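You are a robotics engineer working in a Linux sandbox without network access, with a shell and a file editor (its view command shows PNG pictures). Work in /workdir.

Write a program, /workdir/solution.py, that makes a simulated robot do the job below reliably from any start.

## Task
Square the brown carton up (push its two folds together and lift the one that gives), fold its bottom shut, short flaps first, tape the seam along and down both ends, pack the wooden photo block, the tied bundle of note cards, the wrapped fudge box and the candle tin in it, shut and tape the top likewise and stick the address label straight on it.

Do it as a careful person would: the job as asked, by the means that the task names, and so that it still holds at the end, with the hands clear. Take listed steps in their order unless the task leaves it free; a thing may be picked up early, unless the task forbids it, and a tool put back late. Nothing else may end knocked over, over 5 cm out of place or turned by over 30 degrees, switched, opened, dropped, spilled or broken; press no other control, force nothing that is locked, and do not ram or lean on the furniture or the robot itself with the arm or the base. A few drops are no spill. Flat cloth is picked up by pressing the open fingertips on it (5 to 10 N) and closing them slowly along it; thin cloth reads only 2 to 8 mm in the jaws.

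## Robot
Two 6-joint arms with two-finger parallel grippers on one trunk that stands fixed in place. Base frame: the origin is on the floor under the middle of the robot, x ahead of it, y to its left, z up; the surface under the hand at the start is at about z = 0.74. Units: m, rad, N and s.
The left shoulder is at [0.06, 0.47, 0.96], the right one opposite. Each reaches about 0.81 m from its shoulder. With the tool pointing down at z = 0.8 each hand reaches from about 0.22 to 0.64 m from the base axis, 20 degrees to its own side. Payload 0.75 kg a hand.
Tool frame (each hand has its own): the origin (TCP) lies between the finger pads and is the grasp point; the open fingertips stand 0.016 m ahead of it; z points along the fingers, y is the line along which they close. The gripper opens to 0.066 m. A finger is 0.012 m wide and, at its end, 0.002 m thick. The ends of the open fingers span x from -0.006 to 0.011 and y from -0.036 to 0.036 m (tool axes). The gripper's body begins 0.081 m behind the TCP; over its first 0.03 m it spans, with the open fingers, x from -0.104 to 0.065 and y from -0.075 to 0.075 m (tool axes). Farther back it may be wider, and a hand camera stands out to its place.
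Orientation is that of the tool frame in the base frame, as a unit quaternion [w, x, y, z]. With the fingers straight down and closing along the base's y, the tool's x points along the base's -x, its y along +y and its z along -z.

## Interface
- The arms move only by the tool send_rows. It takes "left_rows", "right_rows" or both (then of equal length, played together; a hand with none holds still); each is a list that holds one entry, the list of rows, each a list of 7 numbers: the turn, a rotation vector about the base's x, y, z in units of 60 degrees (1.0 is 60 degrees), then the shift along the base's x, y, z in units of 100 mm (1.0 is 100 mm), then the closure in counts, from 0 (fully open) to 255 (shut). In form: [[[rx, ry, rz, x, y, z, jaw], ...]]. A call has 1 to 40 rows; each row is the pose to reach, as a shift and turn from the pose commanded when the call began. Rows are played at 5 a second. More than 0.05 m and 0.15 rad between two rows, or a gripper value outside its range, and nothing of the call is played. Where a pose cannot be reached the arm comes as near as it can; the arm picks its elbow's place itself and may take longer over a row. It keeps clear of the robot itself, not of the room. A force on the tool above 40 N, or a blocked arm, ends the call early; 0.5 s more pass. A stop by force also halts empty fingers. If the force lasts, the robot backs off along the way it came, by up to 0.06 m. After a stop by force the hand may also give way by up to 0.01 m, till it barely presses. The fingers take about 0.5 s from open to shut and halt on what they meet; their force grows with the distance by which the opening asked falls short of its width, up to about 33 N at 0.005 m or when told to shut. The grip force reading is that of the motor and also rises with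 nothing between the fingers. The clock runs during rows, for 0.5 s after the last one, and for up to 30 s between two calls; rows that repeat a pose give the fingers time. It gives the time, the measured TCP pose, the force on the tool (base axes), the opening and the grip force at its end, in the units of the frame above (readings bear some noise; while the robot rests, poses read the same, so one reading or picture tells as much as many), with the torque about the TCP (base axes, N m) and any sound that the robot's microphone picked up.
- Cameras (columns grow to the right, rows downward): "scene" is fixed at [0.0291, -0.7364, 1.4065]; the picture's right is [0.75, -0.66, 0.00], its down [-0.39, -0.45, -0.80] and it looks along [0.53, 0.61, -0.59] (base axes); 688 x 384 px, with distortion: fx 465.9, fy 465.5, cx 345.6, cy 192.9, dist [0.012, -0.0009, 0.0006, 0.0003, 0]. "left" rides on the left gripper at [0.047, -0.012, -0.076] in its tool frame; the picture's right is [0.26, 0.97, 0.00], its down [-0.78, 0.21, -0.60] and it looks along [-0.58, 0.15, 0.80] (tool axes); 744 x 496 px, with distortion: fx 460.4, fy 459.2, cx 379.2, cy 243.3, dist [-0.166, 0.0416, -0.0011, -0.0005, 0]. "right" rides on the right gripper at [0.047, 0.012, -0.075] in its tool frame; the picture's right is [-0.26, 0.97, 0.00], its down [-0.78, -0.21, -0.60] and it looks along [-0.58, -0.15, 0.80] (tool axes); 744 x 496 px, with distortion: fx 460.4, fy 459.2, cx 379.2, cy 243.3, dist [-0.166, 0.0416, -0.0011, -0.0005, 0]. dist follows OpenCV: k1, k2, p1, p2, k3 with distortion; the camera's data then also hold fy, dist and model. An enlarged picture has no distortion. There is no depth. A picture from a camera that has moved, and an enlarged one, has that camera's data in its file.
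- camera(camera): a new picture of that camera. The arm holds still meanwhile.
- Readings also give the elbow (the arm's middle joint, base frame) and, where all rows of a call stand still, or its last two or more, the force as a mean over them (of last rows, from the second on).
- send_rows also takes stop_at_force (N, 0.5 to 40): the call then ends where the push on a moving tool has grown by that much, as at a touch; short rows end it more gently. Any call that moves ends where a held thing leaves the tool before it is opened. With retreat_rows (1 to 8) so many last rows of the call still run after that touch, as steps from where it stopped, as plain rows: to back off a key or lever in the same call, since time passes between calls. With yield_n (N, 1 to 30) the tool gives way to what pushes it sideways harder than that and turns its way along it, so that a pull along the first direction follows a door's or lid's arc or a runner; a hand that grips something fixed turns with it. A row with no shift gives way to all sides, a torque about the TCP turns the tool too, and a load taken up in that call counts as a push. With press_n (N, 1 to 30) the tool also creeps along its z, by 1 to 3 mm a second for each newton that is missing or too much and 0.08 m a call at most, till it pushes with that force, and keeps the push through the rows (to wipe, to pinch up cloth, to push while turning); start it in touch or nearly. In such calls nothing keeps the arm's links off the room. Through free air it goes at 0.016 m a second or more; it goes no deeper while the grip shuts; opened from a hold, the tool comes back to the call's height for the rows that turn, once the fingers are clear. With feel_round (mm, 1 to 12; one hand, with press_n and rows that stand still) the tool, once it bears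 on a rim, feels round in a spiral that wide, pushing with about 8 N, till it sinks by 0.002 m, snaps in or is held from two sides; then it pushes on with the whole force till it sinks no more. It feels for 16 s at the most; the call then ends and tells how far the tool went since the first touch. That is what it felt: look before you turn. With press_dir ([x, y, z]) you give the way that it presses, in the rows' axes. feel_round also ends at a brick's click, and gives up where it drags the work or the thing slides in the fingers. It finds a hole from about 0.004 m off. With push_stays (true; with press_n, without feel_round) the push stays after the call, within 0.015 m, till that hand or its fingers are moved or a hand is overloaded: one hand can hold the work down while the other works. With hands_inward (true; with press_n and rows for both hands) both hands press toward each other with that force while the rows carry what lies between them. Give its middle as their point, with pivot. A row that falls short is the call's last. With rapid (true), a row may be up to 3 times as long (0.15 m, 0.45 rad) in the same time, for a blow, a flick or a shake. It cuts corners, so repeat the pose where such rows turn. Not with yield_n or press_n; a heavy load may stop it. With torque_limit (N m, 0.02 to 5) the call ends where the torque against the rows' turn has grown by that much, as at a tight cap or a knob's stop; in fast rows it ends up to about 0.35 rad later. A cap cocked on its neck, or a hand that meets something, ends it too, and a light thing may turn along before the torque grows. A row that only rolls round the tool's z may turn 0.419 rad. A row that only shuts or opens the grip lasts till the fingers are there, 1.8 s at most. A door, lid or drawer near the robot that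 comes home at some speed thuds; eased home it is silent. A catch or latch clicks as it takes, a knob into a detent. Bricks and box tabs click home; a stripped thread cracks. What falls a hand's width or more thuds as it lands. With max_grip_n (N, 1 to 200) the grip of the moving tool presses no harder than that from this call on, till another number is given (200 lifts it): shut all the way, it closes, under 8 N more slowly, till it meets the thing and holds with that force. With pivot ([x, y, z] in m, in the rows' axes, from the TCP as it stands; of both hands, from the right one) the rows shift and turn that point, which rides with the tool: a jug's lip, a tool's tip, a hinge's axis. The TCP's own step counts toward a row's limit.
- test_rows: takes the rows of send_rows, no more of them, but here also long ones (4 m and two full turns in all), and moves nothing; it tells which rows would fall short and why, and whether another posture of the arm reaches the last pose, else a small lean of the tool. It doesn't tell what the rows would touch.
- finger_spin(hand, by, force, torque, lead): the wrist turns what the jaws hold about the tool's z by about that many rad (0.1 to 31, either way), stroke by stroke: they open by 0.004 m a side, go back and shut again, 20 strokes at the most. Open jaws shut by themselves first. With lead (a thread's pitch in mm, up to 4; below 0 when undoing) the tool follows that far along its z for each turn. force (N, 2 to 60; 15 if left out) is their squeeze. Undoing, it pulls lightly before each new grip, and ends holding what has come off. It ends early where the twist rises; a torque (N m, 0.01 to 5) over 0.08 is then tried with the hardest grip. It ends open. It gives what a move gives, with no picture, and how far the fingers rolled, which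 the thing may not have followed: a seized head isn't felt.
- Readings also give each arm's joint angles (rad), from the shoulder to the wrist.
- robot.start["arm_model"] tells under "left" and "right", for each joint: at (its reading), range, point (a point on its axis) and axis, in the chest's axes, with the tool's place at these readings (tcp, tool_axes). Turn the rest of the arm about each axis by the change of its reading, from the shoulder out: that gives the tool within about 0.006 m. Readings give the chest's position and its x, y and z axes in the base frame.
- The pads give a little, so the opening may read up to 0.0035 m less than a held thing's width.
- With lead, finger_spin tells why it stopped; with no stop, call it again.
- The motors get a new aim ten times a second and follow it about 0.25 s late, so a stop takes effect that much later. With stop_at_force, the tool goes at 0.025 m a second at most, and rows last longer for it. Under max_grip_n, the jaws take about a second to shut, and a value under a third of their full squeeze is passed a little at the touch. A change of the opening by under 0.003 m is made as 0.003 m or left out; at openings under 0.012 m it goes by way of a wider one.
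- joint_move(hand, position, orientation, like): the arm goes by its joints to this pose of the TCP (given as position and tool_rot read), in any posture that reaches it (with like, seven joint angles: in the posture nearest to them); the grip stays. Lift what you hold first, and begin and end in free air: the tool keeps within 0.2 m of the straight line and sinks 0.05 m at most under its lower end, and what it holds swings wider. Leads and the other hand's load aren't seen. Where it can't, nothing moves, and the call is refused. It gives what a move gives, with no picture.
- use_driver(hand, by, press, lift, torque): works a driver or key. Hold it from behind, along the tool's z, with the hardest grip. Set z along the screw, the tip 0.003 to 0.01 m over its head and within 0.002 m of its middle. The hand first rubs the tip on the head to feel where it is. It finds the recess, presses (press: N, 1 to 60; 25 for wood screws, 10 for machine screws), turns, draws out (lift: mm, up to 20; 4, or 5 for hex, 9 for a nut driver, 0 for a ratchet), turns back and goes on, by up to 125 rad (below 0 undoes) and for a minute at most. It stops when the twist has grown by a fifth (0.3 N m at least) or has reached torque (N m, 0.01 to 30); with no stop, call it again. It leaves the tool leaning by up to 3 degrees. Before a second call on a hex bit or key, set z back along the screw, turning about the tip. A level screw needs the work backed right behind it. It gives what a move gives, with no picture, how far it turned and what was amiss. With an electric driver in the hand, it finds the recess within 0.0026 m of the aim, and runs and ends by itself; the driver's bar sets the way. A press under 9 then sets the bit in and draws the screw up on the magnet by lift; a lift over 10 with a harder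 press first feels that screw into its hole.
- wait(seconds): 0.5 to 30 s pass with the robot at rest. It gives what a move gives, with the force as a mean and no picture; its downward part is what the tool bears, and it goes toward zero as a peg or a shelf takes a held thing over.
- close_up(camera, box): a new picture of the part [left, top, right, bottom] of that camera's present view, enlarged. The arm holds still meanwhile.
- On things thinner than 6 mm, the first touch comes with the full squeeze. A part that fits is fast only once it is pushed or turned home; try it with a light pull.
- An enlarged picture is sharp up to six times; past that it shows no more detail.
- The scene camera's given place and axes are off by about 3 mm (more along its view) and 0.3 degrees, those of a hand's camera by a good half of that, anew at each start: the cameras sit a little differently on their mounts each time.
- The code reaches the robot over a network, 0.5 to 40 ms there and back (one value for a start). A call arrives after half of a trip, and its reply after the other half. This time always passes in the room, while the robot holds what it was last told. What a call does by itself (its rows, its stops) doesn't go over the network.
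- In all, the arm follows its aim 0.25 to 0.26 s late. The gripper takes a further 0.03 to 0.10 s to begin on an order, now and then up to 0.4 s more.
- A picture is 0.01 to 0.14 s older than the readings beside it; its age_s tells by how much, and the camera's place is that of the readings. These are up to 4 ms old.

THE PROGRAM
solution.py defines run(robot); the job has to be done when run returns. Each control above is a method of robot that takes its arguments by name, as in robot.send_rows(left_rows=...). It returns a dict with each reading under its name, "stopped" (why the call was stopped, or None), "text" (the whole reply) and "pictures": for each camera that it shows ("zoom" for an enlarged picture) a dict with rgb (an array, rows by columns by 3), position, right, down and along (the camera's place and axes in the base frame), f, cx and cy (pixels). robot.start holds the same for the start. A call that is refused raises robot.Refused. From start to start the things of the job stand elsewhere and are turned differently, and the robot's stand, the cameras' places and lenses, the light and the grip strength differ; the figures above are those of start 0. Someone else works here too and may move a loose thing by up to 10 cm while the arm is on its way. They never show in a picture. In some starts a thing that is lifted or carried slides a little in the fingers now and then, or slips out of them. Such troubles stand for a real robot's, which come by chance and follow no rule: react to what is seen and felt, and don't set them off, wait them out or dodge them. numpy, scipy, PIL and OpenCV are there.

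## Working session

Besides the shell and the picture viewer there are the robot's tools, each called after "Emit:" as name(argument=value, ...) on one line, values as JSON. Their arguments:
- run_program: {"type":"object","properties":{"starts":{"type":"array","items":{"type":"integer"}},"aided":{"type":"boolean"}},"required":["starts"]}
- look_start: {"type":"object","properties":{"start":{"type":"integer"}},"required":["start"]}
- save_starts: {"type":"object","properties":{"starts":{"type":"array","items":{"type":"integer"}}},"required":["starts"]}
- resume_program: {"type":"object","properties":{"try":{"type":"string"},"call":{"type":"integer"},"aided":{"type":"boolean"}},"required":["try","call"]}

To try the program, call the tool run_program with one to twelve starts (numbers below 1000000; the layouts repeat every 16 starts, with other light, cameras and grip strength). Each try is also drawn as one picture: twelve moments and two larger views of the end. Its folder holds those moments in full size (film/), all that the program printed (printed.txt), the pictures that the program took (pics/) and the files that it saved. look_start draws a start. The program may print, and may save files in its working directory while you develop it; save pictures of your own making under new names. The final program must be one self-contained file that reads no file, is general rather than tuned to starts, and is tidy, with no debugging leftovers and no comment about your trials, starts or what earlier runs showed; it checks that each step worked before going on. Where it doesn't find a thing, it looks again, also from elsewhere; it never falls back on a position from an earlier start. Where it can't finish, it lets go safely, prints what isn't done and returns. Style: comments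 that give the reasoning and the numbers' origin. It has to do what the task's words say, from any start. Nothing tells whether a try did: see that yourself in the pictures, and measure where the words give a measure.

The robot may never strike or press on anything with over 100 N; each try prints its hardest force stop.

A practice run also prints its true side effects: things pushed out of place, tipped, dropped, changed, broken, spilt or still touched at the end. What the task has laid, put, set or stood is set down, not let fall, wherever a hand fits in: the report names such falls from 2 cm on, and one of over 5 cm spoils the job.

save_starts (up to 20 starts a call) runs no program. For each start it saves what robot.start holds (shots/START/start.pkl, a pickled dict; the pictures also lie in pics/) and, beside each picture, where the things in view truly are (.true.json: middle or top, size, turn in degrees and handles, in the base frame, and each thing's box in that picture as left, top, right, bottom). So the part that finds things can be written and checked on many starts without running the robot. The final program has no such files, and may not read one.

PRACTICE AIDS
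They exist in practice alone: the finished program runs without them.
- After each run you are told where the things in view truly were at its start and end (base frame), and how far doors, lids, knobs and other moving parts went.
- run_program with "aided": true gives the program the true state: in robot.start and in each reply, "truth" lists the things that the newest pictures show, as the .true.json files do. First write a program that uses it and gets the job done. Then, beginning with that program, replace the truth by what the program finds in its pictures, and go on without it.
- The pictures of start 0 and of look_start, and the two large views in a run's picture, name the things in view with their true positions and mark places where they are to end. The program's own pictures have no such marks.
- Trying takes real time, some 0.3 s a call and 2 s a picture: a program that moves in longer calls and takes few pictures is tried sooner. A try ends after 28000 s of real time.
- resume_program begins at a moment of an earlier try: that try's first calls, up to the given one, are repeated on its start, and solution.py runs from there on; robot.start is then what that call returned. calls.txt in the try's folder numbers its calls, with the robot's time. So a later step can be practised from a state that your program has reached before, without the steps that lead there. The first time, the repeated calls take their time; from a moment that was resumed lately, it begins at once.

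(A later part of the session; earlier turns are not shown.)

```bash
cd /workdir; for s in 36 38 40; do echo "--- $s"; awk '/== mark 3/{p=1} p' runs/082_start$s/out.txt | cut -c1-200 | grep -v "saw \(photo\|note\|fudge\|candle\)\|holds" | head -30; done; cat lg.py bl.py film.py
```

```text
--- 36
== mark 3 call 80 t 186
[121] spy  False 
   clear_table done, cpu 6
== mark 4 call 121 t 254
[125]   saw flat carton [  0.453  -0.293 -70.418] sup 0.55 col 0.79 @confirm<see_flat<drag_flat
[134]   NOT flat carton [  0.369  -0.273 -91.977] sup 0.21 col 0.37 @confirm<see_flat<drag_flat
[134]   saw flat carton [  0.386  -0.28  -85.743] sup 0.54 col 0.80 @find<confirm<see_flat
[134] RETRY: the flat carton keeps moving
[136]   saw flat carton [  0.386  -0.28  -85.512] sup 0.54 col 0.80 @confirm<see_flat<drag_flat
[143]   NOT flat carton [  0.373  -0.272 -91.369] sup 0.18 col 0.42 @confirm<see_flat<drag_flat
[143]   saw flat carton [  0.385  -0.277 -86.55 ] sup 0.53 col 0.80 @find<confirm<see_flat
[143] RETRY: the flat carton keeps moving
[145]   saw flat carton [  0.386  -0.277 -86.44 ] sup 0.51 col 0.80 @confirm<see_flat<drag_flat
[168] ! ['stopped in row 14 (left hand): the force on the tool passed its limit at 40 N (the readings are from after the stop); the commanded pose is now the measured one'] @ change_stance<square_up
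[168] FAILED Failed('a move ended early: stopped in row 14 (left hand): the force on the tool passed its limit at 40 N (the readings are from after the stop); the commanded pose is now the measured on
--- 38
== mark 3 call 80 t 188
[130] spy  False 
   clear_table done, cpu 5
== mark 4 call 130 t 263
[150]   saw flat carton [  0.451  -0.299 -91.767] sup 0.54 col 0.81 @confirm<see_flat<drag_flat
[157]   saw flat carton [  0.42   -0.238 -93.246] sup 0.32 col 0.74 @confirm<see_flat<drag_flat
[188]   saw box [ 0.438 -0.224] [-118.   81.    1.   -0.   -4.    2.] sup 0.60 |  @find<see_box<square_up
[189] spy  False 
   square_up done, cpu 6
== mark 5 call 189 t 378
[203]   saw box [ 0.377 -0.08 ] [-38.  77.  -2.  -1.  -1.  -1.] sup 0.78 |  @find<see_box<pull_box
[203] RETRY: the box doesn't follow the fingers
[216]   saw box [ 0.37  -0.086] [-31.  72.  -1.  -1.  -1.  -1.] sup 0.78 |  @find<see_box<pull_box
[216] RETRY: the box doesn't follow the fingers
[229]   saw box [ 0.371 -0.088] [-30.  69.  -1.  -1.  -2.  -0.] sup 0.77 |  @find<see_box<pull_box
[229] FAILED Failed("the box doesn't follow the fingers") ['bring_to_work:2403', 'attempt:1410', 'pull_box:1799']
--- 40
== mark 3 call 80 t 187
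[111] spy  False 
   clear_table done, cpu 4
== mark 4 call 111 t 240
[115]   saw flat carton [   0.469   -0.2   -104.11 ] sup 0.55 col 0.82 @confirm<see_flat<drag_flat
[122]   saw flat carton [  0.431  -0.178 -95.508] sup 0.52 col 0.68 @confirm<see_flat<drag_flat
[153]   saw box [ 0.399 -0.154] [-120.   87.   -3.   -1.   -1.   -1.] sup 0.86 |  @find<see_box<square_up
[154] spy  False 
   square_up done, cpu 5
== mark 5 call 154 t 336
[168]   saw box [ 0.388 -0.066] [-46.  85.  -1.  -4.  -2.  -1.] sup 0.81 |  @find<see_box<pull_box
[169] spy  False 
   bring_to_work done, cpu 4
== mark 6 call 169 t 380
[185]   NOT box [ 0.413 -0.062] [-29.  79.  14.  18.  -3.  -2.] sup 0.32 |  @find<see_box<fold_short_flaps
[187]   NOT box [ 0.409 -0.059] [-16.  82.  16. -35.  -5.   7.] sup 0.35 |  @find<see_box<fold_short_flaps
[189]   NOT box [ 0.43 -0.06] [-15.  80.  -2.  -6.  -9.   9.] sup 0.36 |  @find<see_box<fold_short_flaps
[189] RETRY: the box can't be made out
[206]   NOT box [ 0.416 -0.063] [-24.  79.  10.  21.  -5.   1.] sup 0.31 |  @find<see_box<fold_short_flaps
[208]   NOT box [ 0.421 -0.075] [-7. 77. -5. 10.  1.  1.] sup 0.42 |  @find<see_box<fold_short_flaps
[210]   NOT box [ 0.419 -0.075] [ -7.  75.  -2. -12.   1.   1.] sup 0.42 |  @find<see_box<fold_short_flaps
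[210] RETRY: the box can't be made out
[227]   NOT box [ 0.391 -0.07 ] [-49.  85.  82.  72.  -6.   1.] sup 0.29 |  @find<see_box<fold_short_flaps
[229]   NOT box [ 0.461 -0.135] [-62.  86.  -5.  38.   1.   0.] sup 0.28 |  @find<see_box<fold_short_flaps
[231]   NOT box [ 0.448 -0.138] [-9. 85.  9. 20.  1. -5.] sup 0.49 |  @find<see_box<fold_short_flaps
[231] FAILED Failed("the box can't be made out") ['shut_flaps:2408', 'attempt:1410', 'fold_short_flaps:1869', 'see_box:1381']
# print the log of a run: lg.py run from to [l|r] [x y yaw]
from lib import *
run=sys.argv[1] if sys.argv[1]!='-' else last(); a,b=int(sys.argv[2]),int(sys.argv[3]); sides=sys.argv[4] if len(sys.argv)>4 else 'lr'
B=np.eye(4) if len(sys.argv)<8 else on_table(float(sys.argv[5]),float(sys.argv[6]),float(sys.argv[7])*DEG)
for n,name,w,kw,arms,tr in pickle.load(open(f'runs/{run}/log.pkl','rb')):
    if a<=n<=b:
        print(n,name[:4],w.split('<')[0],*[f"| {s} {np.round(apply(inv(B),tip_of(P))*1e3).astype(int)} lag {np.round((P-G)[:3,3]@B[:3,:3]*1e3).astype(int)} r{gap(P,G)[1]/DEG:.1f} F{np.round(F@B[:3,:3]).astype(int)} w{wd*1e3:.0f}" for s,(P,G,F,wd) in zip('lr',arms) if s in sides])
# box truth per call, with the tips in the true box's axes: bl.py run from to
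from lib import *
run=sys.argv[1] if sys.argv[1]!='-' else last(); a,b=int(sys.argv[2]),int(sys.argv[3])
for n,name,w,kw,arms,tr in pickle.load(open(f'runs/{run}/log.pkl','rb')):
    T={t['name']:t for t in tr or []}
    if a<=n<=b and 'brown carton inside' in T and name=='send_rows':
        t=T['brown carton inside']; y=t['yaw']*DEG
        if math.cos(y+60*DEG)<0: y+=math.pi
        B=on_table(*t['top'][:2],y)
        fl=' '.join(''.join(w[0] for w in k[13:].replace(' flap','').split())+f"={t['now']:.0f}" for k,t in sorted(T.items()) if 'now' in t and 'carton' in k and abs(t['now'])>1.5 and k[13:] not in('back wall','right wall'))
        print(n,w.split('<')[0][:8],np.round(B[:2,3]*1e3).astype(int),f'{y/DEG:.0f}',fl,*[f"| {np.round(apply(inv(B),tip_of(P))*1e3).astype(int)} lag {np.round((P-G)[:3,3]@B[:3,:3]*1e3).astype(int)}" for (P,G,F,wd) in arms])
import sys,glob
from lib import *
run=sys.argv[1] if len(sys.argv)>1 and '_' in sys.argv[1] else last()
fs=sorted(glob.glob(f'runs/{run}/film/*.png')); idx=[int(a) for a in sys.argv[1:] if a.isdigit()] or range(len(fs))
ims=[]
for i in idx:
    im=np.array(Image.open(fs[i]).convert('RGB')); h,w=im.shape[:2]; im=np.ascontiguousarray(im[int(h*.2):int(h*.95),int(w*.3):int(w*.8)]); cv2.putText(im,os.path.basename(fs[i])[:-4],(3,14),0,0.5,(255,255,0)); ims.append(im)
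tile(ims,4,400)
```

```bash
cd /workdir; export OMP_NUM_THREADS=1 OPENBLAS_NUM_THREADS=1; for s in 32 33 37 41 42 44; do grep -E "@find<see_box<(square_up|pull_box|fold_short)" runs/082_start$s/out.txt | head -3 | cut -c1-100; done; python lg.py 082_start36 156 168; python lg.py 082_start38 170 184;  python lg.py 082_start40 135 149
```

```text
[157]   saw box [ 0.372 -0.239] [-120.   93.    1.   -1.    1.   -1.] sup 0.87 |  @find<see_box<squa
[172]   saw box [ 0.36  -0.083] [-48.  88.  -0.  -2.   0.   0.] sup 0.85 |  @find<see_box<pull_box
[189]   saw box [ 0.356 -0.082] [-49.  87.  88.  90.   1.  -1.] sup 0.88 |  @find<see_box<fold_short
[194]   saw box [ 0.372 -0.039] [-100.   92.   -1.   -0.    0.   -1.] sup 0.77 |  @find<see_box<squa
[209]   saw box [ 0.372 -0.027] [-48.  88.   1.  -0.   1.  -0.] sup 0.78 |  @find<see_box<pull_box
[225]   saw box [ 0.368 -0.026] [-48.  86.  87.  88.   1.  -2.] sup 0.82 |  @find<see_box<fold_short
[163]   saw box [ 0.368 -0.1  ] [-111.   94.   -1.   -1.   -0.   -2.] sup 0.82 |  @find<see_box<squa
[178]   saw box [ 0.377 -0.083] [-50.  90.  -1.  -6.   0.  -1.] sup 0.76 |  @find<see_box<pull_box
[195]   saw box [ 0.375 -0.083] [-51.  89.  89.  89.   0.  -2.] sup 0.86 |  @find<see_box<fold_short
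[169]   saw box [ 0.357 -0.042] [-112.   94.   -2.   -0.    0.   -2.] sup 0.83 |  @find<see_box<squa
[184]   saw box [0.36 0.  ] [-50.  90.  -1.  -2.  -1.  -1.] sup 0.83 |  @find<see_box<pull_box
[200]   saw box [ 0.359 -0.001] [-51.  89.  89.  91.   1.  -2.] sup 0.89 |  @find<see_box<fold_short
[194]   saw box [ 0.399 -0.181] [-112.   95.   -1.   -0.    3.   -2.] sup 0.86 |  @find<see_box<squa
[208]   saw box [ 0.392 -0.058] [-50.  91.  -0.   1.   0.  -0.] sup 0.82 |  @find<see_box<pull_box
[225]   saw box [ 0.391 -0.059] [-51.  89.  89.  91.   1.  -1.] sup 0.87 |  @find<see_box<fold_short
[192]   saw box [ 0.373 -0.26 ] [-121.   94.    0.   -0.   -1.    0.] sup 0.83 |  @find<see_box<squa
[207]   saw box [ 0.377 -0.079] [-49.  89.  -1.  -1.   0.  -0.] sup 0.79 |  @find<see_box<pull_box
[224]   saw box [ 0.376 -0.079] [-50.  88.  91.  92.   1.  -1.] sup 0.81 |  @find<see_box<fold_short
156 send settle | l [ 352 -100  744] lag [-2 -3  3] r0.4 F[-3  4  2] w0 | r [ 376 -429  755] lag [ 1  0 -1] r0.3 F[-3  0  2] w66
157 send settle | l [ 352 -100  744] lag [-2 -3  3] r0.4 F[-2  6  2] w0 | r [ 376 -429  756] lag [1 0 0] r0.5 F[ 0  0 -2] w66
158 send lift_fold | l [ 356 -106  742] lag [1 1 1] r0.3 F[-4  7  2] w0 | r [ 374 -415  756] lag [0 0 0] r0.2 F[ 3  0 -2] w66
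159 send lift_fold | l [ 353 -107  742] lag [-2  0  1] r0.4 F[-5 29  5] w0 | r [ 372 -414  756] lag [-2  1  0] r0.3 F[  4 -21  -3] w66
160 send lift_fold | l [ 353 -107  742] lag [-2  0  1] r0.5 F[-6 29  4] w0 | r [ 372 -412  776] lag [-2  0 -1] r0.5 F[  0 -21  -1] w66
161 send lift_fold | l [ 353 -108  742] lag [-2 -1  1] r0.5 F[-5 23  4] w0 | r [ 374 -407  801] lag [1 0 0] r0.5 F[  0 -14  -1] w66
162 send lift_fold | l [ 353 -108  741] lag [-2 -1  0] r0.5 F[-5 16  5] w0 | r [ 372 -391  833] lag [ 0 -1  0] r0.4 F[ 0 -8  0] w66
163 send lift_fold | l [ 354 -109  741] lag [ 0 -2  0] r0.4 F[-2  6  4] w0 | r [ 371 -360  866] lag [ 1 -4  0] r0.5 F[ 0 -4 -1] w66
164 send change_stance | l [ 378 -109  832] lag [ 4  5 -8] r1.0 F[ 1  2 -4] w0 | r [ 373 -387  861] lag [-1 -4 -2] r0.7 F[ 0 -1  1] w66
165 send change_stance | l [ 380 -111  925] lag [ 6  4 -5] r0.6 F[ 5 -4 -4] w0 | r [ 386 -400  959] lag [ 1 -3 -1] r0.4 F[-4 -1  0] w66
166 send change_stance | l [ 381 -110  926] lag [ 7  4 -4] r0.8 F[ 4 -1 -3] w0 | r [ 406 -409  929] lag [-1 -4 -1] r0.8 F[ 0 -4  1] w66
167 send change_stance | l [ 374 -120  909] lag [12 -1 30] r3.7 F[ 1  3 14] w0 | r [ 420 -399  878] lag [ 0 -1  0] r0.4 F[-4  0  1] w66
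168 send change_stance | l [ 440 -148  909] lag [70 38 30] r7.3 F[ 4 -3  0] w0 | r [ 431 -386  881] lag [ 15 -54   3] r7.6 F[-2  0  1] w66
170 send lift_fold | l [407 -67 741] lag [-3 -2  0] r0.3 F[-1 25  3] w0 | r [ 396 -372  759] lag [3 1 1] r1.1 F[ -1 -22   1] w66
171 send lift_fold | l [407 -67 741] lag [-3 -2  0] r0.3 F[-2 26  3] w0 | r [ 393 -370  779] lag [0 2 2] r1.0 F[ -2 -20  -2] w66
172 send lift_fold | l [407 -67 741] lag [-3 -2  0] r0.3 F[ 1 12  2] w0 | r [ 392 -365  800] lag [-1  1 -1] r0.7 F[ -2 -12  -3] w66
173 send lift_fold | l [407 -67 741] lag [-3 -2  0] r0.6 F[-2 11  4] w0 | r [ 394 -351  831] lag [ 0 -1 -1] r0.5 F[-2 -8 -1] w66
174 send lift_fold | l [407 -66 741] lag [-3 -1  0] r0.5 F[-5  8  4] w0 | r [ 397 -319  866] lag [ 1 -3  0] r0.4 F[-1 -5  0] w66
175 send change_stance | l [420 -66 830] lag [ 4  7 -9] r1.4 F[ 4 -3 -4] w0 | r [ 418 -349  862] lag [ 2 -5 -1] r0.6 F[-4 -2  0] w66
176 send change_stance | l [422 -68 924] lag [ 6  5 -5] r1.0 F[ 5 -2 -3] w0 | r [ 427 -362  958] lag [ 0 -4 -2] r0.6 F[-4 -1  1] w66
177 send change_stance | l [428 -65 928] lag [11  8 -2] r1.4 F[ 5  0 -2] w0 | r [ 451 -373  930] lag [ 1 -6  0] r1.1 F[ 2 -4  2] w66
178 send change_stance | l [412 -69 905] lag [32 13 27] r4.9 F[ 2  9 14] w0 | r [ 496 -357  911] lag [10 -8 32] r4.0 F[-4 -3 27] w66
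179 send change_stance | l [ 412 -143  906] lag [15  4 27] r3.2 F[-4 12 13] w0 | r [ 481 -302  909] lag [ 12 -18  31] r4.0 F[ 5 -8 22] w66
180 wait square_up | l [ 412 -144  906] lag [15  3 27] r3.2 F[-3 10 11] w0 | r [ 480 -301  909] lag [ 12 -17  31] r4.1 F[ 4 -8 22] w66
181 send change_stance | l [378 -82 874] lag [-1  0 -4] r0.2 F[ 2 -4 -3] w0 | r [ 492 -357  902] lag [ 7 -8 24] r3.1 F[-4 -3 23] w66
182 send square_up | l [ 382  -84 1025] lag [ 3 -2 -3] r0.3 F[-1  0 -2] w0 | r [ 487 -353 1026] lag [ 2 -3 -2] r0.8 F[ 0 -1 -3] w66
183 send view | l [ 383  -84 1027] lag [ 4 -2 -1] r0.2 F[-1 -1 -4] w0 | r [ 320 -318 1128] lag [-2  2  0] r0.3 F[ 2 -1  2] w66
184 came view | l [ 383  -84 1027] lag [ 4 -2 -1] r0.2 F[-1 -1 -4] w0 | r [ 320 -318 1128] lag [-2  2  0] r0.3 F[ 2 -1  2] w66
135 send lift_fold | l [429  -3 742] lag [2 1 1] r0.8 F[-5 28  3] w0 | r [ 400 -311  759] lag [2 1 1] r0.6 F[ -4 -23   2] w66
136 send lift_fold | l [429  -3 742] lag [2 1 1] r0.8 F[-1 29  4] w0 | r [ 398 -309  775] lag [-1 -1 -2] r0.4 F[ -3 -24  -1] w66
137 send lift_fold | l [429  -4 742] lag [1 0 1] r0.7 F[-3 21  5] w0 | r [ 398 -304  799] lag [-1 -3 -2] r0.4 F[ -1 -15  -2] w66
138 send lift_fold | l [430  -5 741] lag [ 3 -1  0] r0.3 F[1 9 4] w0 | r [ 401 -291  831] lag [ 1 -6 -1] r0.4 F[ -2 -12   1] w66
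139 send lift_fold | l [430  -5 741] lag [ 3 -1  0] r0.3 F[-4  7  5] w0 | r [ 404 -257  867] lag [ 1 -5  1] r0.6 F[-1 -4 -1] w66
140 send change_stance | l [430  -7 832] lag [ 6  6 -8] r0.8 F[ 5 -2 -3] w0 | r [ 426 -289  862] lag [ 2 -5 -2] r0.7 F[-4 -3  0] w66
141 send change_stance | l [427 -10 925] lag [ 3  4 -5] r0.7 F[ 5 -1 -3] w0 | r [ 436 -302  958] lag [ 1 -4 -2] r0.3 F[-4 -1  1] w66
142 send change_stance | l [429  -9 924] lag [ 4  5 -5] r1.0 F[ 5  0 -5] w0 | r [ 457 -310  928] lag [ 0 -4 -2] r0.6 F[ 1 -2  0] w66
143 send change_stance | l [398 -24 909] lag [11 -2 30] r4.3 F[ 2  0 15] w0 | r [ 495 -294  879] lag [ 2 -5  1] r0.6 F[-6 -1  3] w66
144 send change_stance | l [421 -85 910] lag [16  3 31] r4.5 F[-2  8 13] w0 | r [ 477 -232  876] lag [ 1 -7 -2] r0.6 F[ 5 -2 -3] w66
145 wait square_up | l [421 -86 910] lag [16  2 30] r4.5 F[ 0  6 12] w0 | r [ 476 -231  877] lag [ 1 -7 -1] r0.6 F[ 5 -3 -4] w66
146 send change_stance | l [390 -23 895] lag [ 2 -1 17] r2.3 F[ 0 -1  4] w0 | r [ 493 -289  880] lag [0 0 2] r0.3 F[-5  1  2] w66
147 send square_up | l [ 390  -20 1025] lag [ 3  2 -2] r0.5 F[-1  0 -4] w0 | r [ 493 -290 1028] lag [ 1 -1  0] r0.5 F[-1  1 -2] w66
148 send view | l [ 390  -20 1027] lag [ 3  2 -1] r0.6 F[ 1  1 -4] w0 | r [ 320 -252 1125] lag [1 0 0] r0.2 F[ 3 -1  1] w66
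149 came view | l [ 390  -20 1027] lag [ 3  2 -1] r0.6 F[ 1  1 -4] w0 | r [ 320 -252 1125] lag [1 0 0] r0.2 F[ 3 -1  1] w66
```

View /workdir/runs/082_start36/film.png

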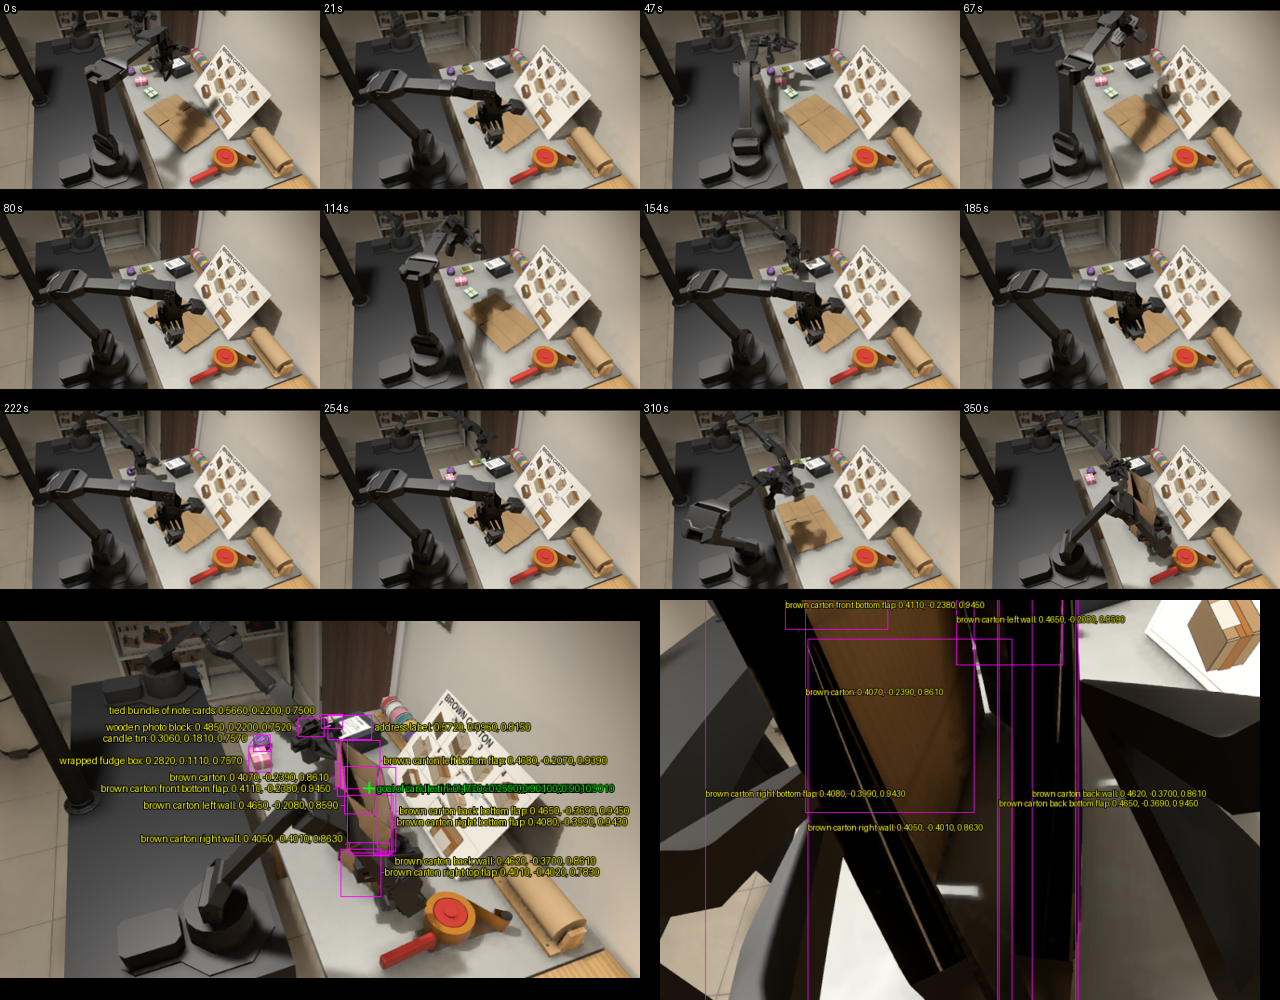

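```bash
cd /workdir; export OMP_NUM_THREADS=1 OPENBLAS_NUM_THREADS=1; for s in 32 33 37 41 42 44; do python lg.py 082_start$s 130 200 | grep -B1 -A5 -m1 "change_stance" | cut -c10-150 | sed 's/change_stance//' | awk 'NR!=2&&NR!=7'; echo; done; sed -n 1,214p src/g_things.py
```

```text
lift_fold | l [367 -83 741] lag [0 0 0] r0.4 F[-4  9  4] w0 | r [ 361 -334  866] lag [ 0 -2  0] r0.3 F[ 0 -3 -2] w66
 | l [379 -90 926] lag [ 5  4 -4] r0.8 F[ 6 -3 -4] w0 | r [ 387 -381  958] lag [ 2 -3 -1] r0.6 F[-4 -1  0] w66
 | l [381 -90 925] lag [ 6  4 -5] r1.1 F[ 4 -1 -3] w0 | r [ 407 -388  928] lag [ 0 -2 -3] r0.5 F[ 1 -2  1] w66
 | l [366 -96 880] lag [4 3 2] r0.6 F[1 3 3] w0 | r [ 421 -383  878] lag [ 1 -5  0] r0.8 F[-4 -2  4] w66
 | l [ 374 -162  878] lag [6 4 0] r0.8 F[-4  8  2] w0 | r [ 413 -315  878] lag [ 0 -4  0] r0.2 F[ 4 -3 -3] w66

lift_fold | l [348 119 741] lag [-1 -4  0] r0.5 F[-2  3  4] w0 | r [ 351 -131  864] lag [ 1 -3 -2] r0.5 F[-3 -7  1] w66
 | l [373 108 927] lag [ 1  3 -3] r0.7 F[0 2 2] w0 | r [ 384 -180  957] lag [ 2 -4 -3] r0.6 F[ 1 -2  0] w66
 | l [375 110 928] lag [ 3  5 -2] r0.7 F[ 5  2 -4] w0 | r [ 407 -188  929] lag [ 2 -3 -1] r0.4 F[ 0 -2  1] w66
 | l [313  91 876] lag [ 0  3 -2] r0.3 F[0 0 2] w0 | r [ 467 -160  881] lag [ 5 -7  3] r0.7 F[-5 -3  3] w66
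 | l [342  29 875] lag [ 2  2 -2] r0.6 F[-2  4  2] w0 | r [438 -99 877] lag [ 5 -6 -1] r0.7 F[ 6 -1 -3] w66

lift_fold | l [353  55 741] lag [-1 -2  0] r0.4 F[-2  5  6] w0 | r [ 354 -197  866] lag [ 2 -5  0] r0.6 F[-1 -6  0] w66
 | l [369  49 928] lag [ 1  3 -2] r0.4 F[3 0 0] w0 | r [ 381 -241  958] lag [ 2 -3 -2] r0.7 F[ 1 -2  1] w66
 | l [373  51 927] lag [ 4  5 -3] r1.0 F[ 4  0 -3] w0 | r [ 401 -249  926] lag [ 0 -2 -4] r0.7 F[ 2 -3  0] w66
 | l [335  40 878] lag [3 3 0] r0.6 F[2 2 2] w0 | r [ 440 -234  880] lag [ 3 -5  2] r0.9 F[-3 -3  4] w66
 | l [351 -25 877] lag [ 3  3 -1] r1.0 F[-3  5  2] w0 | r [ 422 -167  878] lag [ 2 -3  0] r0.8 F[ 5 -1 -4] w66

lift_fold | l [353 116 741] lag [ 2 -1  0] r0.3 F[-2  6  6] w0 | r [ 348 -139  865] lag [ 3 -7 -1] r0.6 F[ -5 -10   6] w66
 | l [360 110 926] lag [ 2  3 -4] r0.6 F[0 1 1] w0 | r [ 370 -182  956] lag [ 1 -3 -4] r0.7 F[ 2 -2  0] w66
 | l [362 111 928] lag [ 3  3 -2] r0.9 F[ 4  1 -4] w0 | r [ 392 -190  927] lag [ 1 -3 -3] r0.7 F[ 0 -2  0] w66
 | l [323 101 877] lag [ 2  3 -1] r0.5 F[1 1 3] w0 | r [ 431 -175  880] lag [ 4 -5  2] r0.6 F[-4 -4  4] w66
 | l [341  36 876] lag [ 3  2 -2] r0.7 F[-2  4  3] w0 | r [ 414 -109  880] lag [ 4 -4  2] r0.8 F[-3 -4  4] w66

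lift_fold | l [387 -20 741] lag [1 2 0] r0.5 F[-4  9  6] w0 | r [ 393 -275  867] lag [ 1 -5  1] r0.4 F[ 0 -5  0] w66
 | l [406 -29 924] lag [ 4  4 -6] r0.8 F[ 6 -1 -3] w0 | r [ 415 -323  959] lag [ 2 -4  0] r0.5 F[-2 -2  1] w66
 | l [408 -27 924] lag [ 6  6 -5] r1.2 F[ 5  0 -4] w0 | r [ 435 -331  928] lag [ 0 -4 -2] r0.5 F[ 0 -2  1] w66
 | l [367 -39 877] lag [ 2  3 -1] r0.3 F[-1  3  2] w0 | r [ 472 -317  881] lag [ 1 -7  3] r0.7 F[-5 -2  4] w66
 | l [ 384 -104  878] lag [2 2 0] r0.5 F[-3  6  2] w0 | r [ 453 -249  877] lag [-1 -4 -1] r0.5 F[ 6 -2 -3] w66

lift_fold | l [ 380 -104  743] lag [1 0 2] r0.5 F[-2  7  4] w0 | r [ 359 -356  866] lag [ 1 -4  0] r0.5 F[-1 -5  0] w66
 | l [ 377 -110  922] lag [ 3  4 -8] r0.9 F[ 5 -4 -3] w0 | r [ 386 -401  959] lag [ 1 -3 -1] r0.7 F[-4 -1  0] w66
 | l [ 380 -109  923] lag [ 6  4 -7] r1.0 F[ 4 -2 -4] w0 | r [ 406 -409  928] lag [-1 -3 -2] r0.3 F[ 0 -2  1] w66
 | l [ 365 -116  880] lag [4 3 2] r0.4 F[1 1 3] w0 | r [ 420 -403  878] lag [ 1 -4  0] r0.8 F[-4 -1  3] w66
 | l [ 375 -181  879] lag [7 4 1] r0.8 F[-3  8  3] w0 | r [ 414 -335  878] lag [ 0 -3  0] r0.5 F[ 4 -3 -3] w66



def patch(x0, x1, y0, y1, z, n=5, m=5):
    """An even grid of points on a level rectangle."""
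    return np.array([(x, y, z) for x in np.linspace(x0, x1, n) for y in np.linspace(y0, y1, m)])


def ring(x, y, radius, z, n=16):
    return np.array([vec(x, y, z) + radius * heading(a) for a in np.arange(n) * 2 * math.pi / n])


def outline(a, b, z, n=6):
    """Points round a level rectangle with the half sizes a and b."""
    return np.array([p for s in (-1, 1) for t in np.linspace(-1, 1, 2 * n + 1)[1::2]
                     for p in ((s * a, t * b, z), (t * a, s * b, z))])


class Thing:
    """Something rigid on the table. `parts` and `spots` are in its own axes, with the origin on the table."""

    def __init__(self, name, parts, spots, yaws, grid, least, details=(), clutter=()):
        self.name, self.parts, self.spots, self.yaws, self.grid = name, parts, spots, yaws, grid
        self.least = least  # the edge support and the colour score from which it counts as seen
        self.details = list(details)  # spots that are worth a test only near the thing
        self.clutter = list(clutter)  # parts that stand in the way but show no clean edges
        self.place = None  # x, y, yaw; None while it isn't known to lie on the table

    @property
    def T(self):
        return on_table(*self.place)

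    @property
    def solids(self):
        return put(self.parts + self.clutter, self.T)

    def check(self, pictures, place, reach=0.006):
        """Whether the pictures show the thing at about this place; if so, its exact place is noted."""
        turn = 0.1 if self.yaws[1] > self.yaws[0] else 1e-4
        fit = Fit(pictures, lambda p: put(self.parts, on_table(*p)), place, (0.01, 0.01, turn), reach)
        return self.accept(fit, colour_match(pictures, self.spots, fit.p[None])[0])

    def accept(self, fit, colour):
        seen = fit.support > self.least[0] and colour > self.least[1]
        if seen:
            self.place = fit.p
        return seen

    def find(self, pictures, low, high):
        """The same for anywhere between two corners."""
        step, turn = self.grid
        place = search(pictures, self.spots, (*low, self.yaws[0]), (*high, self.yaws[1]), (step, step, turn))
        if self.details:
            place = search(pictures, self.spots + self.details, (*place[:2] - 0.02, self.yaws[0]),
                           (*place[:2] + 0.02, self.yaws[1]), (0.004, 0.004, 9 * DEG))
        return self.check(pictures, place, step / 4)


class Ware(Thing):
    """A thing to pack; its x runs across its narrow side. Without a length it is round."""

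    def __init__(self, name, width, length, height, paint, least):
        self.width, self.height, self.round = width, height, length is None
        self.grip_level = height - (0.012 if height < 0.03 else 0.014)
        a, b = width / 2, (length or width) / 2
        self.bay = block(-a - 0.018, a + 0.018, -0.015, 0.015, 0, height)  # with the room that the fingers need
        if self.round:
            part, yaws, details = drum(0, 0, a, 0, height), (0, 0), [("edge", 1, ring(0, 0, a, height))]
            spots = [(paint, 1, ring(0, 0, 0.65 * a, height, 10)), (paint, -0.5, ring(0, 0, a + 0.012, height, 10))]
        else:
            part, yaws = block(-a, a, -b, b, 0, height), (-90 * DEG, 90 * DEG)
            spots = [(paint, 1, patch(-0.6 * a, 0.6 * a, -0.7 * b, 0.7 * b, height, 2, 4)),
                     (paint, -0.5, outline(a + 0.012, b + 0.012, height, 2))]
            details = [("edge", 1.5, outline(a, b, height)), ("edge", -0.7, outline(a + 0.009, b + 0.009, height / 2))]
        super().__init__(name, [part], spots, yaws, (0.012, 60 * DEG), (0.55, least), details)


def wares():
    """In the order of packing. Only a part of the photo is of one colour."""
    return [Ware("photo block", 0.054, 0.076, 0.024, "photo", 0.04), Ware("note cards", 0.052, 0.074, 0.020, "mint", 0.3),
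            Ware("fudge box", 0.050, 0.068, 0.034, "pink", 0.3), Ware("candle tin", 0.052, None, 0.035, "purple", 0.3)]


def flat_carton():
    """Its x runs from the left fold to the right one; the bottom flaps lie toward -y, the robot's side."""
    spots = [("card", 1, np.r_[outline(0.155, 0.105, 0.006, 4), patch(-0.08, 0.08, -0.04, 0.04, 0.006, 2, 2)]),
             ("card", -1, outline(0.185, 0.133, 0.004, 4))]
    parts = [block(-0.171, 0.171, -0.048, 0.048, 0, 0.007), block(-0.169, 0.169, -0.119, 0.119, 0, 0.0069)]
    return Thing("flat carton", parts, spots, (-140 * DEG, -40 * DEG), (0.025, 12 * DEG), (0.3, 0.6))


GUN_AXIS = 0.029  # height of the lying gun's middle plane


def tape_gun():
    """The origin is under the roller, x points from the handle to the roller, y to the side of the tape roll."""
    parts = [block(-0.294, -0.167, 0.021, 0.042, 0.012, 0.046), drum(-0.1055, 0.060, 0.054, 0.005, 0.054),
             drum(0, 0, 0.012, 0.004, 0.054)]
    spots = [("red", 1, ring(-0.1055, 0.060, 0.025, 0.055, 8)), ("orange", 1, ring(-0.1055, 0.060, 0.046, 0.054, 10)),
             ("red", 1, patch(-0.285, -0.175, 0.028, 0.035, 0.046, 6, 2)),
             ("red", -0.5, patch(-0.285, -0.175, 0.0, 0.063, 0.03, 4, 2))]
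    return Thing("tape gun", parts, spots, (-60 * DEG, 60 * DEG), (0.016, 10 * DEG), (0.55, 1.8),
                 clutter=[block(-0.18, 0.0, 0.0, 0.06, 0, 0.054)])


LABEL_LEVEL = 0.075


def address_label():
    """The label on its feeder; x runs along it, from the end that stands out."""
    z = LABEL_LEVEL
    rim = np.r_[patch(-0.01, 0.075, -0.049, 0.049, z, 5, 2), patch(0.072, 0.072, -0.03, 0.03, z, 1, 4)]
    inner = patch(-0.045, 0.045, -0.03, 0.03, z, 5, 3)
    spots = [("light", 1, inner), ("light", -1, rim), ("slate", 1, rim), ("slate", -0.5, inner)]
    details = [("edge", 1, outline(0.057, 0.038, z)), ("light", 1, outline(0.054, 0.035, z))]
    return Thing("address label", [block(-0.057, 0.057, -0.038, 0.038, z - 0.0004, z)], spots, (-60 * DEG, 60 * DEG),
                 (0.012, 12 * DEG), (0.52, 0.6), details, [block(-0.034, 0.086, -0.06, 0.06, 0, z - 0.001)])


def straight_edge(pictures, low, high, span, across):
    """Find a long straight edge at the table's level that crosses the axis `across` (0 or 1) between low and high.

    Gives where it crosses, in the middle of the span.
    """
    places, along = np.arange(low, high, 0.002), np.linspace(*span, 14)
    slopes = np.arange(-4, 4.1, 0.5) * DEG
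    points = np.zeros((len(slopes), len(places), len(along), 3)) + TABLE
    points[..., across] = places[:, None] + slopes[:, None, None] * (along - along.mean())
    points[..., 1 - across] = along
    step, count = 0, 0
    for picture in pictures:
        (a, seen_a), (b, seen_b) = (picture.pixels(points + s * 0.003 * np.eye(3)[across]) for s in (-1, 1))
        seen = seen_a & seen_b & (sample(picture.paint("card"), b if across == 0 else a) < 0.3)
        step = step + np.clip(sample(picture.light, b) - sample(picture.light, a), -0.25, 0.25) * seen
        count = count + seen
    score = step.sum(2) / (count.sum(2) + 10) * (1 if across == 0 else -1)
    return places[np.unravel_index(score.argmax(), score.shape)[1]], score.max() / 0.25


CARD = 0.0035  # the card's thickness
LONG, WIDE = 0.1 + CARD / 2, 0.07 + CARD / 2  # from the box's middle to the middle planes of its walls
FLAP = 0.07
FOOT = block(-LONG, LONG, -WIDE, WIDE, 0, 0.01)
RIM_BOTTOM_UP, RIM_UPRIGHT = 0.167, 0.098  # height of the long flaps' creases; the short ones' lie 4 mm lower


class Box:
    """The squared carton, standing. Its x runs along the seam, toward the robot's right."""

    name = "box"

    def __init__(self, place, rim, flaps=(0, 0, 0, 0)):
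        self.place, self.rim = vec(*place), rim
        self.taped = False
        self.corner = 90 * DEG  # angle from the long walls to the short ones
        self.flaps = vec(*flaps) * DEG  # inward angles of the upper flaps at -x, +x (short) and -y, +y (long)

    @property
    def T(self):
        return on_table(*self.place)

    @property
    def top(self):
        return self.rim + CARD / 2

    @property
    def state(self):
        return np.r_[self.place, self.corner, self.flaps]

    @property
    def parts(self):
        return self.model(np.r_[0, 0, 0, self.state[3:]], 0)

    @property
    def solids(self):
        return self.model(self.state)

    def model(self, p, level=TABLE):
        """The four walls, then their flaps. Taped shut, it is one block."""
        if self.taped:
            u, v = LONG + CARD / 2, WIDE + CARD / 2
            return [block(-u, u, -v, v, 0, self.top).moved(pose((p[0], p[1], level), rot_z(p[2])))]
        u, v = X * LONG, heading(p[3]) * WIDE
        walls, flaps = [], []
        for middle, along, hinge, angle in zip((-u, u, -v, v), (-v, v, u, -u), self.rim - vec(4, 4, 0, 0) / 1e3, p[4:]):
            F = pose((p[0], p[1], level), rot_z(p[2])) @ pose(middle + Z * hinge, rot_z(math.atan2(along[1], along[0])))
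            half = np.linalg.norm(along)
            walls.append(block(-half, half, -CARD / 2, CARD / 2, -hinge, 0).moved(F))
            flaps.append(block(CARD - half, half - CARD, -CARD / 2, CARD / 2, 0, FLAP).moved(F @ pose(R=rot_x(-angle))))
        return walls + flaps

    def find(self, pictures, within, loose=()):
        """Whether the box shows up to `within` from where it is thought to be; if so, its state is noted.

        The flaps in `loose` may stand at any angle.
        """
        spread = np.r_[0.01, 0.01, 0.1, 0.1, [0.15 if k in loose else 0.05 for k in range(4)]]
        spots = [("card", 1, np.concatenate([part.grown(-0.004).skin(0.05)[::2] for part in self.parts]))]
        span = vec(within, within, 0.15 + 3 * within)
        place = search(pictures, spots, self.place - span, self.place + span, (0.014, 0.014, 0.12))
        fits = [Fit(pictures, self.model, np.r_[p, self.state[3:]], spread, 0.008) for p in (self.place, place)]
        state = max(fits, key=lambda fit: fit.support).p
        for k in loose:
            tries = [np.r_[state[:4 + k], a, state[5 + k:]] for a in np.arange(-90, 111, 4) * DEG]
            # Print and other creases give any angle marks of about 0.5, so only what lies above that counts.
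            state = max(tries, key=lambda p: (edge_marks(pictures, self.model(p), 0.0025, [4 + k]) - 0.6).sum() -
                        abs(p[4 + k] - self.flaps[k]))
        fits.append(Fit(pictures, self.model, state, spread, 0.004))
        return self.accept(max(fits, key=lambda fit: fit.support))

    def accept(self, fit):
        seen = fit.support > 0.58
        if seen:
            self.place, self.corner, self.flaps = fit.p[:3], fit.p[3], fit.p[4:]
        return seenException ignored on flushing sys.stdout:
BrokenPipeError: [Errno 32] Broken pipe
Exception ignored on flushing sys.stdout:
BrokenPipeError: [Errno 32] Broken pipe
Exception ignored on flushing sys.stdout:
BrokenPipeError: [Errno 32] Broken pipe
Exception ignored on flushing sys.stdout:
BrokenPipeError: [Errno 32] Broken pipe
Exception ignored on flushing sys.stdout:
BrokenPipeError: [Errno 32] Broken pipe
Exception ignored on flushing sys.stdout:
BrokenPipeError: [Errno 32] Broken pipe
```

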